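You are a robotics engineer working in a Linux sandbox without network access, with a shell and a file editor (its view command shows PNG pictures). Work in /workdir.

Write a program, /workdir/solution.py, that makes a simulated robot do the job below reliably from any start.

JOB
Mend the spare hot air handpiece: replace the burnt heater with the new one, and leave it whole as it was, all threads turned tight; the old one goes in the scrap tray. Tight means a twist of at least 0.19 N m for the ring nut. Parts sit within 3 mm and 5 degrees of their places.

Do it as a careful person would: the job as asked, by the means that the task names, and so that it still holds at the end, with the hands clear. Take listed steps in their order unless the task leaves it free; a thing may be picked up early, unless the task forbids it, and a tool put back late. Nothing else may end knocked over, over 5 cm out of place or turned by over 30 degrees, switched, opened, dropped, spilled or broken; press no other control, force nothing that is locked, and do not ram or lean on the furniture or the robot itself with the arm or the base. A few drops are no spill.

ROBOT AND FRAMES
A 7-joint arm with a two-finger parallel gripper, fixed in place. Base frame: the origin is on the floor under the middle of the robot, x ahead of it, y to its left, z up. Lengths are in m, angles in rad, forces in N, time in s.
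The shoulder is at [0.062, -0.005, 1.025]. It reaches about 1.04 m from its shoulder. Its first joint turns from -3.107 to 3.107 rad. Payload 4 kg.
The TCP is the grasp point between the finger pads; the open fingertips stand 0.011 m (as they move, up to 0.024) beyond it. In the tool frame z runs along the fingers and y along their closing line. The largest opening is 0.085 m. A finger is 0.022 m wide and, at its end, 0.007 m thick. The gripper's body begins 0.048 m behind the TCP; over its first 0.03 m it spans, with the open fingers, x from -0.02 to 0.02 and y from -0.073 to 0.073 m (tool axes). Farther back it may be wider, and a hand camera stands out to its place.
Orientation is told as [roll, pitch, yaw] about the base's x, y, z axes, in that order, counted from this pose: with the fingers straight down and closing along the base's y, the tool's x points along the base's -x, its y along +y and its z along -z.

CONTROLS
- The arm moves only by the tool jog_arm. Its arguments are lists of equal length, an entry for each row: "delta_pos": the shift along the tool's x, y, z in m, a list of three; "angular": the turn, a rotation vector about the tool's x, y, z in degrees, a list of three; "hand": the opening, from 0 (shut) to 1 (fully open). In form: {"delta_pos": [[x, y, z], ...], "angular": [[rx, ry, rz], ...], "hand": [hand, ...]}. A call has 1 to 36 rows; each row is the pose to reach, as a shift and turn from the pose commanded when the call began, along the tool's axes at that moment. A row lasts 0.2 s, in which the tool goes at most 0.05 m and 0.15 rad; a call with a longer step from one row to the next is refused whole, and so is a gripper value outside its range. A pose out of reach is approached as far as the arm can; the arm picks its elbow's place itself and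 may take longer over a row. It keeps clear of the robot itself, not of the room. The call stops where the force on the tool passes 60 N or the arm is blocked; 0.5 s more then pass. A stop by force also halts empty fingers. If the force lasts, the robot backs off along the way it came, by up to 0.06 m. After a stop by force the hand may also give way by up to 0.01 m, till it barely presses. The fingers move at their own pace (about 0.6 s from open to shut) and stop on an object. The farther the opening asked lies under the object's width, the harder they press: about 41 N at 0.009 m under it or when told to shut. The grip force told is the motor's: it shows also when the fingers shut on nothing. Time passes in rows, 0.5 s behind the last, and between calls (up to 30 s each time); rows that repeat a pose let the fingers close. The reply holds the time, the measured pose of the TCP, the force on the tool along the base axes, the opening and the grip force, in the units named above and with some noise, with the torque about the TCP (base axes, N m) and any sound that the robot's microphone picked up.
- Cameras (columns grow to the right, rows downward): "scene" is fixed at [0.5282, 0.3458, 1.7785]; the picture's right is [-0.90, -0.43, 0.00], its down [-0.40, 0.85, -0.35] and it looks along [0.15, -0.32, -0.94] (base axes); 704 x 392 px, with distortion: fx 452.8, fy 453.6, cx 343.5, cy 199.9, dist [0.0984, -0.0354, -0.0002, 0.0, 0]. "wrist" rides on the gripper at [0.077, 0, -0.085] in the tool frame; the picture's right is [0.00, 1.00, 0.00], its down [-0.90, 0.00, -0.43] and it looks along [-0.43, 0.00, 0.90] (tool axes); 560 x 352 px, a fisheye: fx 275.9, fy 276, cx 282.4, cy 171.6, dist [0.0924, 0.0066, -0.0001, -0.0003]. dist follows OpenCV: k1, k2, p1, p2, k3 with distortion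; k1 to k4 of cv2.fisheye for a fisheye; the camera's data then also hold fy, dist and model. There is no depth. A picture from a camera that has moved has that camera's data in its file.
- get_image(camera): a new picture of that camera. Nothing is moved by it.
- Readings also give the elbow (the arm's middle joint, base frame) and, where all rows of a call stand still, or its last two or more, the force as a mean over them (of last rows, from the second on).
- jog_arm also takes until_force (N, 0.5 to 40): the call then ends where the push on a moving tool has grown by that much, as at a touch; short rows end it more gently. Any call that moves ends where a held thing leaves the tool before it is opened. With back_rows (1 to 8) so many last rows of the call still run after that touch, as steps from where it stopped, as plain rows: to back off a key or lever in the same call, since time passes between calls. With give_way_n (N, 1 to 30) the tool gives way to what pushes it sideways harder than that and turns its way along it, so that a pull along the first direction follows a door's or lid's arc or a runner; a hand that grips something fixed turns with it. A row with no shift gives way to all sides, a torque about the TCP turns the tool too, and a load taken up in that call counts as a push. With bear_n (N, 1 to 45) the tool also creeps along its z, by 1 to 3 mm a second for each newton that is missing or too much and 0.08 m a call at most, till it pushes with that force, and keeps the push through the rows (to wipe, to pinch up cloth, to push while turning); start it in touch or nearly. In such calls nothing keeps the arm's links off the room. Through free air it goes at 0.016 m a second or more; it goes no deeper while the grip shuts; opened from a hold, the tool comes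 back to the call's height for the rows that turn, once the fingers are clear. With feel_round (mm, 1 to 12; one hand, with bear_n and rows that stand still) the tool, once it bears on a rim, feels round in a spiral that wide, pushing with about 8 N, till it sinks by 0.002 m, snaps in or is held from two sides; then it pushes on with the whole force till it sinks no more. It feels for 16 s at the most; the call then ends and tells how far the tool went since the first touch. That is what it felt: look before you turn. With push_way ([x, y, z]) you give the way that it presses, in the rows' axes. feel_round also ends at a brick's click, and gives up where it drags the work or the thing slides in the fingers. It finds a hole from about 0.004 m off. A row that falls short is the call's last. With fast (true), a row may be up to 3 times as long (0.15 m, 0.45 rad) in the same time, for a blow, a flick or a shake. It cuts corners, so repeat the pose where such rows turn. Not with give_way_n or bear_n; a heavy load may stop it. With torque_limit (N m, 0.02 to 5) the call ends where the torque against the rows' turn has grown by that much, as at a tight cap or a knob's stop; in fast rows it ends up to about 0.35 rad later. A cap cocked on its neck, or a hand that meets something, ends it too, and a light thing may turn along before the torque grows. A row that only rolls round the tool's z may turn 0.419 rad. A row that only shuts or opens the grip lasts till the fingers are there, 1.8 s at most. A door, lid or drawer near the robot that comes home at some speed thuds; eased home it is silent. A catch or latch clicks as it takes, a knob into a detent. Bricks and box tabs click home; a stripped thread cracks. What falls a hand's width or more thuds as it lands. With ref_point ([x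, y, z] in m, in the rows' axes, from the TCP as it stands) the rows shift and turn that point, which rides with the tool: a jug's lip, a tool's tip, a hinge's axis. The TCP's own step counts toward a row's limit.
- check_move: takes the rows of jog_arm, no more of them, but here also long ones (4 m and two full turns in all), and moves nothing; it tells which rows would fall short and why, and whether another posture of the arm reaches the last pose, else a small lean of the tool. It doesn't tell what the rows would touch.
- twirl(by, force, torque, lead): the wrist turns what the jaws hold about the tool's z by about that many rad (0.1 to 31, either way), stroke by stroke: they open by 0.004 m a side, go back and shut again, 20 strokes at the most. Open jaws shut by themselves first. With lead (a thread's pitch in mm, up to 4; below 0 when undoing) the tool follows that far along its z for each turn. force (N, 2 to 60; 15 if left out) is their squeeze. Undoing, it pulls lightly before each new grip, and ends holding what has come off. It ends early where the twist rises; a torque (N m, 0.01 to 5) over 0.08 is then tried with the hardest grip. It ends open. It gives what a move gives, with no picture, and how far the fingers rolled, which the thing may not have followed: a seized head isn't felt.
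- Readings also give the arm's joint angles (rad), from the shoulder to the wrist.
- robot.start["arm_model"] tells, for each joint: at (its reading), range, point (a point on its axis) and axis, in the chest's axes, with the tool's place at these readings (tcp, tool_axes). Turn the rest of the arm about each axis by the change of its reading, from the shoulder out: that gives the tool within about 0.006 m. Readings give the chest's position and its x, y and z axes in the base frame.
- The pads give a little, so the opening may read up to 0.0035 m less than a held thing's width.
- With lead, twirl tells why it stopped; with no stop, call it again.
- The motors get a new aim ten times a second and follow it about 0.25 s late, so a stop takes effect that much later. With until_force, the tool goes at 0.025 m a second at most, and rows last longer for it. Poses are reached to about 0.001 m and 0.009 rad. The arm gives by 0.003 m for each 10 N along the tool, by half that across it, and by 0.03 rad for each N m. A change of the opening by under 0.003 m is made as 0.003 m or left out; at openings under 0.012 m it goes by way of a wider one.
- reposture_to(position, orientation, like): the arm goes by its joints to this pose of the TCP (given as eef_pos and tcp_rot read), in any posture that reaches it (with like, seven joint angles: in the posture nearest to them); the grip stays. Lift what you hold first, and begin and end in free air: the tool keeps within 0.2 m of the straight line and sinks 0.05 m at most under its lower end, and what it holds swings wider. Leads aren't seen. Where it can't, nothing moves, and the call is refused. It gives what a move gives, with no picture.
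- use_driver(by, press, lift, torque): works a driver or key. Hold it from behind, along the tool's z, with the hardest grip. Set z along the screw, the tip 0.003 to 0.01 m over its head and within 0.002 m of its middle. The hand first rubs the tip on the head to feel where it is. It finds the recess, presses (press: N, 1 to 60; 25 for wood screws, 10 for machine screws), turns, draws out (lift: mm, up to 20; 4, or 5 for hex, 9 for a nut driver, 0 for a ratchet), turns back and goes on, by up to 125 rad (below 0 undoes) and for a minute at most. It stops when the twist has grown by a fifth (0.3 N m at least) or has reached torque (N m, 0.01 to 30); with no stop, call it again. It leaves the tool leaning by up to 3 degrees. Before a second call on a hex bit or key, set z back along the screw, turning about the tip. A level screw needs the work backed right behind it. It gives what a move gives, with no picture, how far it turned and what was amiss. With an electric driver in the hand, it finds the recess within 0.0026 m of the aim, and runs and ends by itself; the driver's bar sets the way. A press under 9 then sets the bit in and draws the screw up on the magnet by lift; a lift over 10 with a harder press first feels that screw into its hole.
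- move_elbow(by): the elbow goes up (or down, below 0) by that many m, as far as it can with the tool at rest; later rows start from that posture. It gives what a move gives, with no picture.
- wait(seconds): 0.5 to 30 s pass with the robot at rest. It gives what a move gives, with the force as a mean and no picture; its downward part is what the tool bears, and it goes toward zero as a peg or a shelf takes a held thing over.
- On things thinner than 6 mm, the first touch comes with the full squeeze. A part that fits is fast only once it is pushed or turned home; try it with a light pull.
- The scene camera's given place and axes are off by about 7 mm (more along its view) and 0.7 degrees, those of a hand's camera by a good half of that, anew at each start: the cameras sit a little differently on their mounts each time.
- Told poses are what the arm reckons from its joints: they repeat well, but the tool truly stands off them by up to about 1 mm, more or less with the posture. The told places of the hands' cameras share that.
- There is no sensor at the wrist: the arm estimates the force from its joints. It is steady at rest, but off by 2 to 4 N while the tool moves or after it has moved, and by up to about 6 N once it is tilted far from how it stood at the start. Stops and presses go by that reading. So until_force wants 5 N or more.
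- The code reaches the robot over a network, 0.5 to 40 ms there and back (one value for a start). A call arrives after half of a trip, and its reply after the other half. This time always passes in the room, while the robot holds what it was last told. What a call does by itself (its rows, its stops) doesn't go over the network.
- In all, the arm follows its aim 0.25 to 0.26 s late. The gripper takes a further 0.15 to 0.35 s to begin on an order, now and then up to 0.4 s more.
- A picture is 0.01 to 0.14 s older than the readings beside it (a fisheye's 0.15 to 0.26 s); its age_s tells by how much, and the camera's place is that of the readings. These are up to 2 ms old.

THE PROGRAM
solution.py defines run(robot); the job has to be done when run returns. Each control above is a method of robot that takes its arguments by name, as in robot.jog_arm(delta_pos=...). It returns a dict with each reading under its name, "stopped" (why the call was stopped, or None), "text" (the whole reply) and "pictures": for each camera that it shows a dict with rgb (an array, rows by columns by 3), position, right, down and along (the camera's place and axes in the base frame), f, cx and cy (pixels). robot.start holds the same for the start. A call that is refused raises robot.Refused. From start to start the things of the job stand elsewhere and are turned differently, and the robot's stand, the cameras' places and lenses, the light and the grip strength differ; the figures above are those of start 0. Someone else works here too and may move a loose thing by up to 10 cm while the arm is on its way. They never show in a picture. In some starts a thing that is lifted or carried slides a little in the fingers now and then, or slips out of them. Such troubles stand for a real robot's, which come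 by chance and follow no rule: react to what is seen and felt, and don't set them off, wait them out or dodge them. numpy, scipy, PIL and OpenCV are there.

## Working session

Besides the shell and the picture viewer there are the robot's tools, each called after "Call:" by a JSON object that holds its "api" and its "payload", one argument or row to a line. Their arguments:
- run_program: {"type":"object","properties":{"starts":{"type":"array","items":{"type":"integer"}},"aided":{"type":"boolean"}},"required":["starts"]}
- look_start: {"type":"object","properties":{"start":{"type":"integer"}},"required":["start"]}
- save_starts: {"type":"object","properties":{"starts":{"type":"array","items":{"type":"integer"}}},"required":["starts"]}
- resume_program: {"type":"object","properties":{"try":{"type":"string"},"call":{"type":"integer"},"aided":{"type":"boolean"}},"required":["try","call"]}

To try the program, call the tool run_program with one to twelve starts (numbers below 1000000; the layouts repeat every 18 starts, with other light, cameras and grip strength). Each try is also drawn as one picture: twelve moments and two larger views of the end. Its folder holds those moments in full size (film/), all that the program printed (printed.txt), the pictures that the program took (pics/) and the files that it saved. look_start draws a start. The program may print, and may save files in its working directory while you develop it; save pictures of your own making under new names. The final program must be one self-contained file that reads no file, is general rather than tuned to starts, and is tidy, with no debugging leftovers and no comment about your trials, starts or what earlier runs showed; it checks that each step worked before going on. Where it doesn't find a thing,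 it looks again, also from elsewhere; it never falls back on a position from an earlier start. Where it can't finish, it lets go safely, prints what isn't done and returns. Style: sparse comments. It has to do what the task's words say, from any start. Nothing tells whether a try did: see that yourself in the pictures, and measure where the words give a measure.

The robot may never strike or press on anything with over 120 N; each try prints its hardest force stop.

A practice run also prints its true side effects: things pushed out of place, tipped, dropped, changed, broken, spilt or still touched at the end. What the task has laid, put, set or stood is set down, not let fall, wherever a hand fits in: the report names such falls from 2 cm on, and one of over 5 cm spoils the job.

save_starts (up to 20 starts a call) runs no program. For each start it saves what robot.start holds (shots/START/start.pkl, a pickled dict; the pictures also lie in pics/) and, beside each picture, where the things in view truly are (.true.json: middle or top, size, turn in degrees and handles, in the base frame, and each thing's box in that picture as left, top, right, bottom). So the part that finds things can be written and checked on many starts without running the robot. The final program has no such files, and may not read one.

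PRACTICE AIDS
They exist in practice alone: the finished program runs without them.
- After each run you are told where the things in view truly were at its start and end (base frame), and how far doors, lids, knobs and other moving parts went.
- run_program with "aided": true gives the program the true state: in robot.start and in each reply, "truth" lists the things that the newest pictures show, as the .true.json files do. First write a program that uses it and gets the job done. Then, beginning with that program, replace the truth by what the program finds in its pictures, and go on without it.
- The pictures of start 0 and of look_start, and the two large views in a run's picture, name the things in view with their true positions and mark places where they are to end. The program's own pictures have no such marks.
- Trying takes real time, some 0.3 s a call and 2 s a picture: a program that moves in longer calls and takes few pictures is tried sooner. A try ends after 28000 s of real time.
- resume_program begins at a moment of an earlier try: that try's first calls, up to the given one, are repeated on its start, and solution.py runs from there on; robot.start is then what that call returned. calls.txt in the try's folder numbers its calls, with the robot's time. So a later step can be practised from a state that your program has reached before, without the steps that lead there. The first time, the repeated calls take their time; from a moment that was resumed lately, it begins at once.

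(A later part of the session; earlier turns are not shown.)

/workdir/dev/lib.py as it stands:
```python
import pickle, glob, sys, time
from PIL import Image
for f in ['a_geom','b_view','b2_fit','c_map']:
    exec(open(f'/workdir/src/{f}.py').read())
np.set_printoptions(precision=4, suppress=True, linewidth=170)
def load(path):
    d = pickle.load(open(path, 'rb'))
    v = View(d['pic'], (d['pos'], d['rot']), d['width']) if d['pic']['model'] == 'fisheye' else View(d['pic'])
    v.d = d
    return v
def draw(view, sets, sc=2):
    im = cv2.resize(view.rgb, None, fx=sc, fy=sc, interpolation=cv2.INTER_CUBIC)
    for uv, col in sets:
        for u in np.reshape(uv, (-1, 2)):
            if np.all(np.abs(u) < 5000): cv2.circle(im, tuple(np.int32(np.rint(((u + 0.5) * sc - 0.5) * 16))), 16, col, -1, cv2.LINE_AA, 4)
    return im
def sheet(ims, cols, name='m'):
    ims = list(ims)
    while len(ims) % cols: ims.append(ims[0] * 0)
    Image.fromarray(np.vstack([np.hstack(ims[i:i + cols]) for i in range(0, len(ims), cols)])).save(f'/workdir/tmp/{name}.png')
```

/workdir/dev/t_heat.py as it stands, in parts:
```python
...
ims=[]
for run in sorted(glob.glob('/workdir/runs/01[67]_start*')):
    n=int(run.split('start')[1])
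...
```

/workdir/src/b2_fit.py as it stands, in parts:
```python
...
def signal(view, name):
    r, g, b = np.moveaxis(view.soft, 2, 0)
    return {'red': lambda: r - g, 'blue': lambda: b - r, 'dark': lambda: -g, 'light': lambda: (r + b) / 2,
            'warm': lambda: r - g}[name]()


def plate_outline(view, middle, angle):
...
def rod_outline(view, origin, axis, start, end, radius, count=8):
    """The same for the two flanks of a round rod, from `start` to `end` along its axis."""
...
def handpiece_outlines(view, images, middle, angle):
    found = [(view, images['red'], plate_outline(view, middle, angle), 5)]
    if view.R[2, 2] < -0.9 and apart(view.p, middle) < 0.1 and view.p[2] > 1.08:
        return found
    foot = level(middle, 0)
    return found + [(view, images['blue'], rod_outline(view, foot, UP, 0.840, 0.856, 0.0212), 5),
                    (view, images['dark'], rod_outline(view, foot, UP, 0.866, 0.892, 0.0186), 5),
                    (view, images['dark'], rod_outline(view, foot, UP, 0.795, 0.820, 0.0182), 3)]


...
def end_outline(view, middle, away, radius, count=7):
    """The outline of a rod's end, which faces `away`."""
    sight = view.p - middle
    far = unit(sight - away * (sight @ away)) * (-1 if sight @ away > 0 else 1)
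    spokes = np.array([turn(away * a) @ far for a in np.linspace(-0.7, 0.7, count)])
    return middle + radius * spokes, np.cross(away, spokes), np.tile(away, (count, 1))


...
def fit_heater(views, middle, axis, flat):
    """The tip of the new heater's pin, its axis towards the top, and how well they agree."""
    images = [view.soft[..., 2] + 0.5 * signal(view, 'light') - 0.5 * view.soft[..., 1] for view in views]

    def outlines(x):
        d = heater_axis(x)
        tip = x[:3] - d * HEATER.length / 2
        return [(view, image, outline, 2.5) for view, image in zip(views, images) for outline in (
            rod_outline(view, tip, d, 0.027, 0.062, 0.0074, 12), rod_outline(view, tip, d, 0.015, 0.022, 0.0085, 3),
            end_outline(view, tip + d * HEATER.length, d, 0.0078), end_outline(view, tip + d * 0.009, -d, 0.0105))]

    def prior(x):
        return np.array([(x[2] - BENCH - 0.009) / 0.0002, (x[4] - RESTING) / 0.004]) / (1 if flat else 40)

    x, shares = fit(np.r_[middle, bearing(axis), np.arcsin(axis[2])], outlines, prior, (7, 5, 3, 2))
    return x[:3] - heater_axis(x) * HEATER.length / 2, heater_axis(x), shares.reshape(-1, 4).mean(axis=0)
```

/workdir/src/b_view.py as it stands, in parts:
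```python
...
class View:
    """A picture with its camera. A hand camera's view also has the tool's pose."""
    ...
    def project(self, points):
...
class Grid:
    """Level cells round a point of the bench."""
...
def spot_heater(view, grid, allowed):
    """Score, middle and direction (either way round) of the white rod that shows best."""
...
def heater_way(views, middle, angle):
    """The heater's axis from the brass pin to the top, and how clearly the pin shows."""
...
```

View /workdir/tmp/m.png

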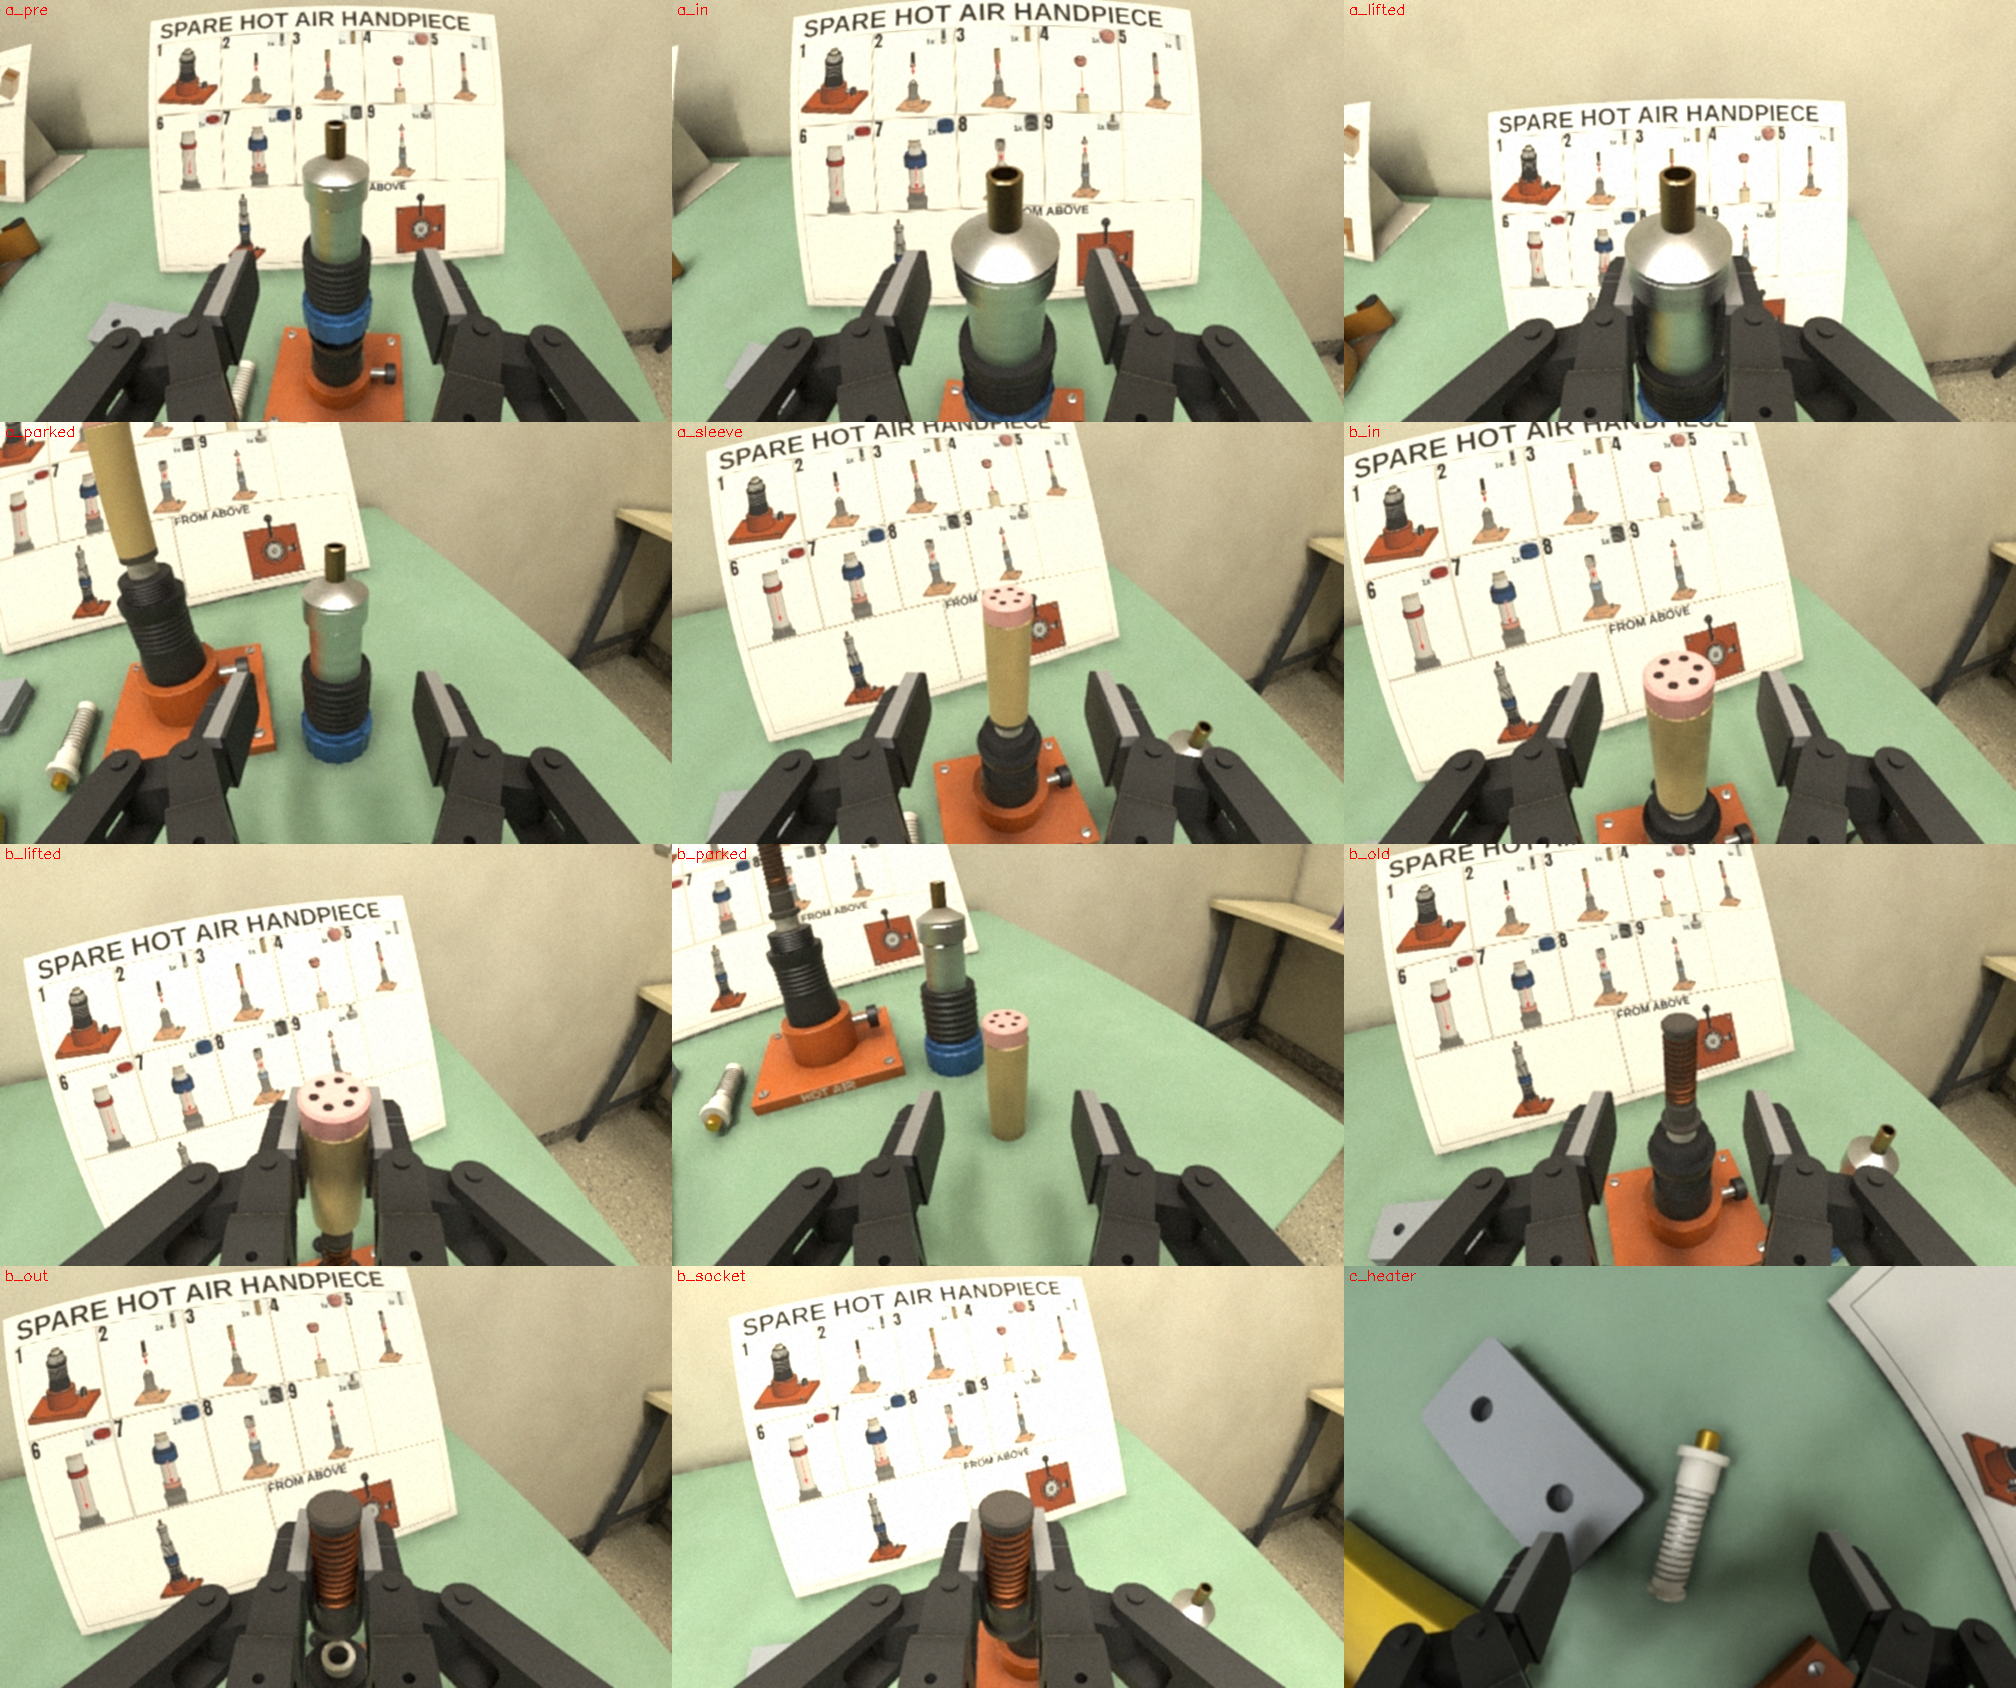

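```bash
cd /workdir && sed -i 's/    if view.R\[2, 2\] < -0.9 and apart(view.p, middle) < 0.1 and view.p\[2\] > 1.08:/    if view.told[0][2] > 1.08:/' src/b2_fit.py && sed -i 's#01\[67\]_start#01[67]_start#' dev/t_heat.py && python3 dev/t_heat.py && python3 -c "
from PIL import Image; im=Image.open('/workdir/tmp/m.png'); print(im.size)"
```

```text
/016_start0 [(0.86, array([1., 1.])), (0.43, array([27., -3.]))] pin 0.77 fit [2.7 3.1 0. ] dir rel 163 r 0.832 [0.5 0.5 1.  1. ]
/016_start1 [(0.85, array([-2., -2.])), (0.84, array([0., 4.]))] pin 0.63 fit [-0.4 -4.2 -0. ] dir rel 110 r 0.694 [0.5 0.5 1.  1. ]
016_start10 [(0.92, array([ -4., -12.])), (0.91, array([ 2., -4.]))] pin 0.88 fit [-1.1 -7.3  0. ] dir rel -97 r 0.859 [0.5 0.5 1.  1. ]
016_start12 [(0.85, array([-7., -1.])), (0.88, array([-1.,  5.]))] pin 0.61 fit [-1.3  5.1  0. ] dir rel -155 r 0.573 [0.29 0.5  0.57 1.  ]
016_start14 [(0.93, array([ 5., -3.])), (0.83, array([13., -5.]))] pin 0.97 fit [ 1.5 -1.5  0. ] dir rel 19 r 0.7 [0.46 0.5  1.   1.  ]
/016_start2 [(0.73, array([0., 1.])), (0.27, array([-386.,  -61.]))] pin 0.7 fit [0.7 3.1 0. ] dir rel -46 r 0.668 [0.5 0.5 1.  1. ]
/016_start4 [(0.74, array([-1.,  0.])), (0.91, array([3., 8.]))] pin 0.94 fit [-0.1  8.9  0. ] dir rel 60 r 0.524 [0.5 0.5 0.  1. ]
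/016_start5 [(0.93, array([5., 7.])), (0.87, array([7., 9.]))] pin 0.69 fit [0.3 4.2 0. ] dir rel 55 r 0.807 [0.46 0.5  0.86 1.  ]
/016_start8 [(0.29, array([  55., -149.])), (0.84, array([-5.,  3.]))] pin 1.0 fit [-1.5  1.  -6. ] dir rel -157 r 0.602 [0.5  0.5  0.14 1.  ]
/016_start9 [(0.88, array([ 3., -3.])), (0.81, array([ 5., -3.]))] pin 1.0 fit [-0.3  0.4 -0. ] dir rel -76 r 0.764 [0.5  0.67 0.86 0.86]
/017_start1 [(0.92, array([2., 2.])), (0.84, array([4., 4.]))] pin 0.7 fit [ 1.7 -3.4 -0. ] dir rel 117 r 0.696 [0.54 0.67 1.   1.  ]
017_start12 [(0.88, array([-7., -2.])), (0.86, array([-3.,  2.]))] pin 0.98 fit [-4.6  1.9 -0. ] dir rel -167 r 0.565 [0.5  0.5  0.43 0.71]
017_start14 [(0.94, array([ 4., -5.])), (0.84, array([ 8., -5.]))] pin 0.99 fit [-0.2 -4.1 -0. ] dir rel 20 r 0.702 [0.5 0.5 1.  1. ]
017_start28 [(0.95, array([ 4., -5.])), (0.93, array([4., 1.]))] pin 0.93 fit [ 3.4 -0.5  0. ] dir rel -91 r 0.867 [0.29 0.5  1.   1.  ]
/017_start5 [(0.94, array([4., 4.])), (0.88, array([6., 8.]))] pin 0.63 fit [3.8 0.4 0. ] dir rel 49 r 0.806 [0.5 0.5 1.  1. ]
/017_start8 [(0.27, array([306.,  11.])), (0.84, array([-4.,  1.]))] pin 1.0 fit [ 0.4 -1.  -6. ] dir rel -156 r 0.604 [0.5  0.5  0.71 0.86]
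(1800, 900)
```

View /workdir/tmp/m.png

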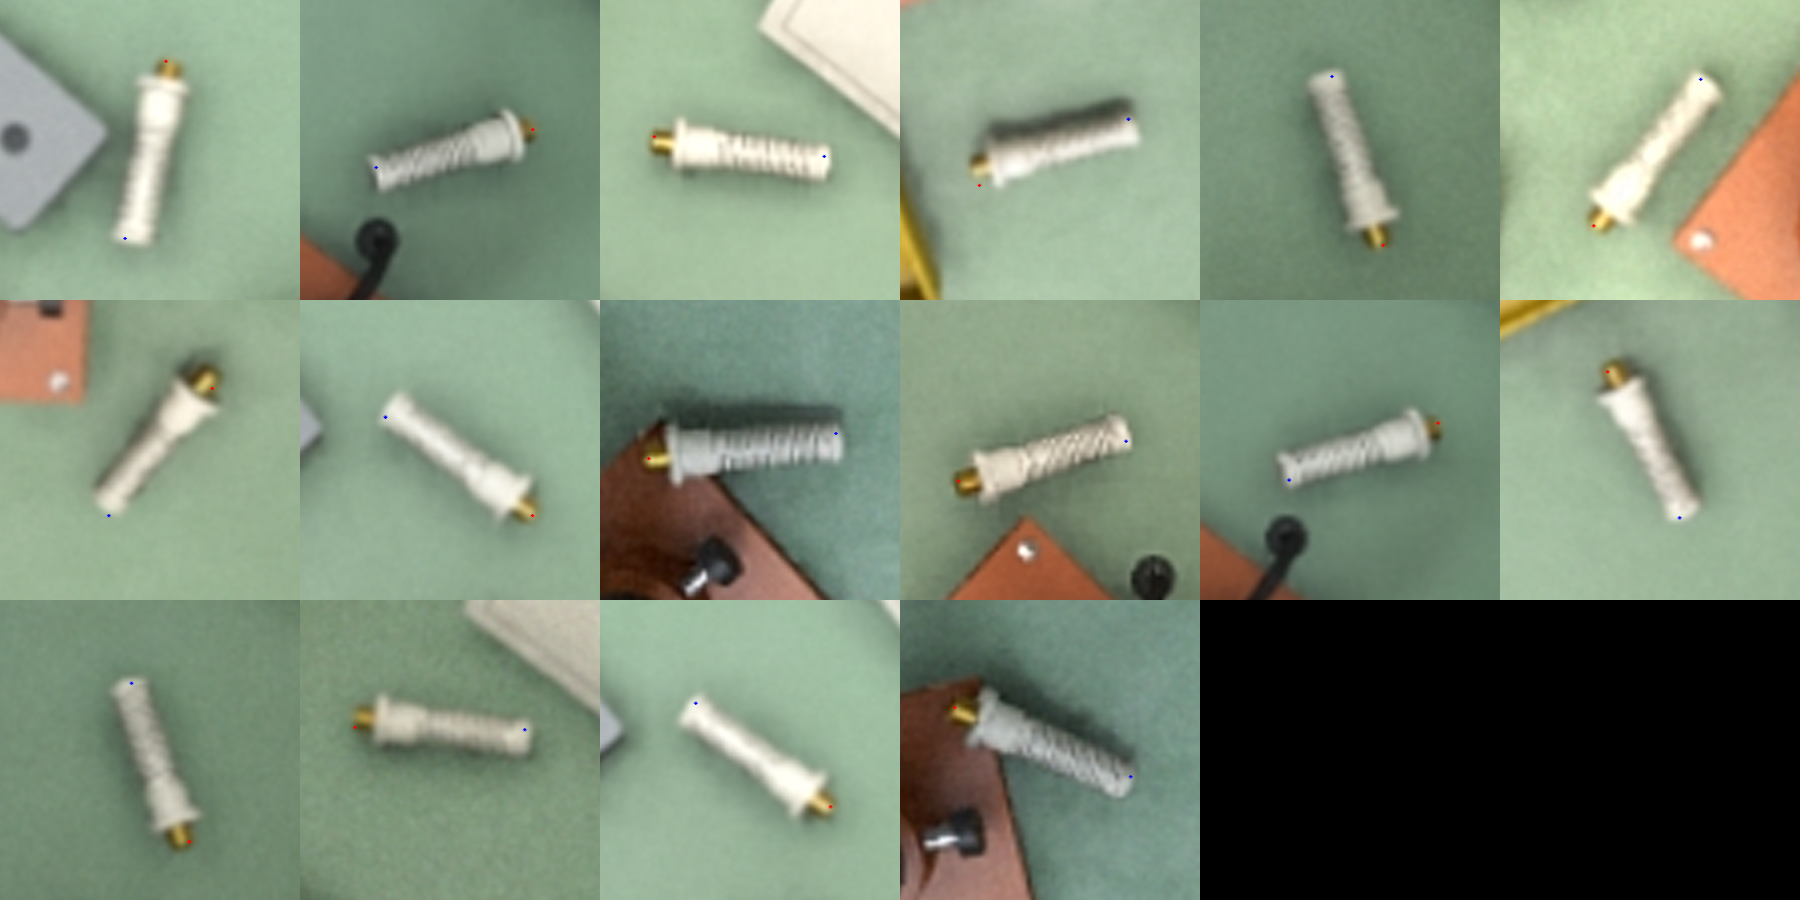

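```bash
cd /workdir && python3 - <<'EOF'
s=open('src/b2_fit.py').read()
s=s.replace('''    r, g, b = np.moveaxis(view.soft, 2, 0)
    return {'red': lambda: r - g, 'blue': lambda: b - r, 'dark': lambda: -g, 'light': lambda: (r + b) / 2,
            'warm': lambda: r - g}[name]()''','''    r, g, b = np.moveaxis(view.soft, 2, 0)
    if name == 'white':
        red, yellow = -view.tint[..., 0], view.tint[..., 1]
        return 200 * np.clip(np.minimum(red, np.minimum(0.2 - 0.7 * (red - 0.25), 0.3 - 0.8 * yellow)), 0, 0.2)
    return {'red': r - g, 'blue': b - r, 'dark': -g}[name]''')
s=s.replace("images = [view.soft[..., 2] + 0.5 * signal(view, 'light') - 0.5 * view.soft[..., 1] for view in views]","images = [signal(view, 'white') for view in views]")
open('src/b2_fit.py','w').write(s)
EOF
python3 dev/t_heat.py; python3 - <<'EOF'
exec(open('/workdir/dev/lib.py').read())
d=pickle.load(open('/workdir/runs/004_start0/heater.pkl','rb')); v=View(d['pic'],(d['pos'],d['rot']))
g=Grid([0.831,0.002],0.08,0.001); sc,mid,an=spot_heater(v,g,np.ones((g.n,g.n),bool)); ax,cl=heater_way([v],mid,an)
tip,dd,sh=fit_heater([v],mid-0.004*ax,ax,True); print(sc,mid,tip+dd*0.034,dd,sh)
o=[rod_outline(v, tip, dd, 0.027, 0.062, 0.0074, 12), rod_outline(v, tip, dd, 0.015, 0.022, 0.0085, 3),end_outline(v, tip + dd * HEATER.length, dd, 0.0078), end_outline(v, tip + dd * 0.009, -dd, 0.0105)]
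im=draw(v,[(v.project(x[0]),(255,0,0)) for x in o],5)[600:1500,1200:1800]
s=cv2.resize(np.uint8(np.clip(signal(v,'white')*6,0,255)),None,fx=5,fy=5)[600:1500,1200:1800]
Image.fromarray(np.hstack([im,np.dstack([s]*3),np.array(Image.open('/workdir/tmp/m.png'))[:,:900]])).save('/workdir/tmp/m2.png')
EOF
```

```text
/016_start0 [(0.86, array([1., 1.])), (0.43, array([27., -3.]))] pin 0.77 fit [0.8 1.3 0. ] dir rel 164 r 0.832 [1. 1. 1. 0.]
/016_start1 [(0.85, array([-2., -2.])), (0.84, array([0., 4.]))] pin 0.63 fit [-1.7 -3.9  0. ] dir rel 113 r 0.694 [1.   1.   1.   0.71]
016_start10 [(0.92, array([ -4., -12.])), (0.91, array([ 2., -4.]))] pin 0.88 fit [-3.7 -7.3  0. ] dir rel -98 r 0.859 [1. 1. 1. 0.]
016_start12 [(0.85, array([-7., -1.])), (0.88, array([-1.,  5.]))] pin 0.61 fit [-1.   1.6  0. ] dir rel -167 r 0.573 [0.92 1.   1.   0.  ]
016_start14 [(0.93, array([ 5., -3.])), (0.83, array([13., -5.]))] pin 0.97 fit [ 3.5 -0.2  0. ] dir rel 20 r 0.7 [1. 1. 1. 0.]
/016_start2 [(0.73, array([0., 1.])), (0.27, array([-386.,  -61.]))] pin 0.7 fit [ 0.7 -0.1  0. ] dir rel -48 r 0.668 [1. 1. 1. 0.]
/016_start4 [(0.74, array([-1.,  0.])), (0.91, array([3., 8.]))] pin 0.94 fit [ 0.7  2.3 -0. ] dir rel 60 r 0.524 [1.   1.   1.   0.14]
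/016_start5 [(0.93, array([5., 7.])), (0.87, array([7., 9.]))] pin 0.69 fit [3.2 4.2 0. ] dir rel 52 r 0.807 [1. 1. 1. 0.]
/016_start8 [(0.29, array([  55., -149.])), (0.84, array([-5.,  3.]))] pin 1.0 fit [-3.3  1.8 -6. ] dir rel -159 r 0.602 [1. 1. 1. 0.]
/016_start9 [(0.88, array([ 3., -3.])), (0.81, array([ 5., -3.]))] pin 1.0 fit [0.6 0.8 0. ] dir rel -71 r 0.764 [1.   1.   1.   0.71]
/017_start1 [(0.92, array([2., 2.])), (0.84, array([4., 4.]))] pin 0.7 fit [ 2.5 -2.2  0. ] dir rel 112 r 0.696 [1.   1.   1.   0.57]
017_start12 [(0.88, array([-7., -2.])), (0.86, array([-3.,  2.]))] pin 0.98 fit [-1.6  0.3  0. ] dir rel -166 r 0.565 [1.   1.   1.   0.71]
017_start14 [(0.94, array([ 4., -5.])), (0.84, array([ 8., -5.]))] pin 0.99 fit [ 0.8 -1.6  0. ] dir rel 20 r 0.702 [1.   1.   1.   0.57]
017_start28 [(0.95, array([ 4., -5.])), (0.93, array([4., 1.]))] pin 0.93 fit [ 3.4 -1.9  0. ] dir rel -98 r 0.867 [1. 1. 1. 0.]
/017_start5 [(0.94, array([4., 4.])), (0.88, array([6., 8.]))] pin 0.63 fit [2.  2.2 0. ] dir rel 51 r 0.806 [1. 1. 1. 0.]
/017_start8 [(0.27, array([306.,  11.])), (0.84, array([-4.,  1.]))] pin 1.0 fit [ 0.4  0.1 -6. ] dir rel -157 r 0.604 [1.   0.83 1.   0.57]
0.7829810976982117 [0.831 0.    0.749] [ 0.8333 -0.001   0.749 ] [-0.9652  0.2568 -0.0488] [0.625 0.5   0.    1.   ]
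```

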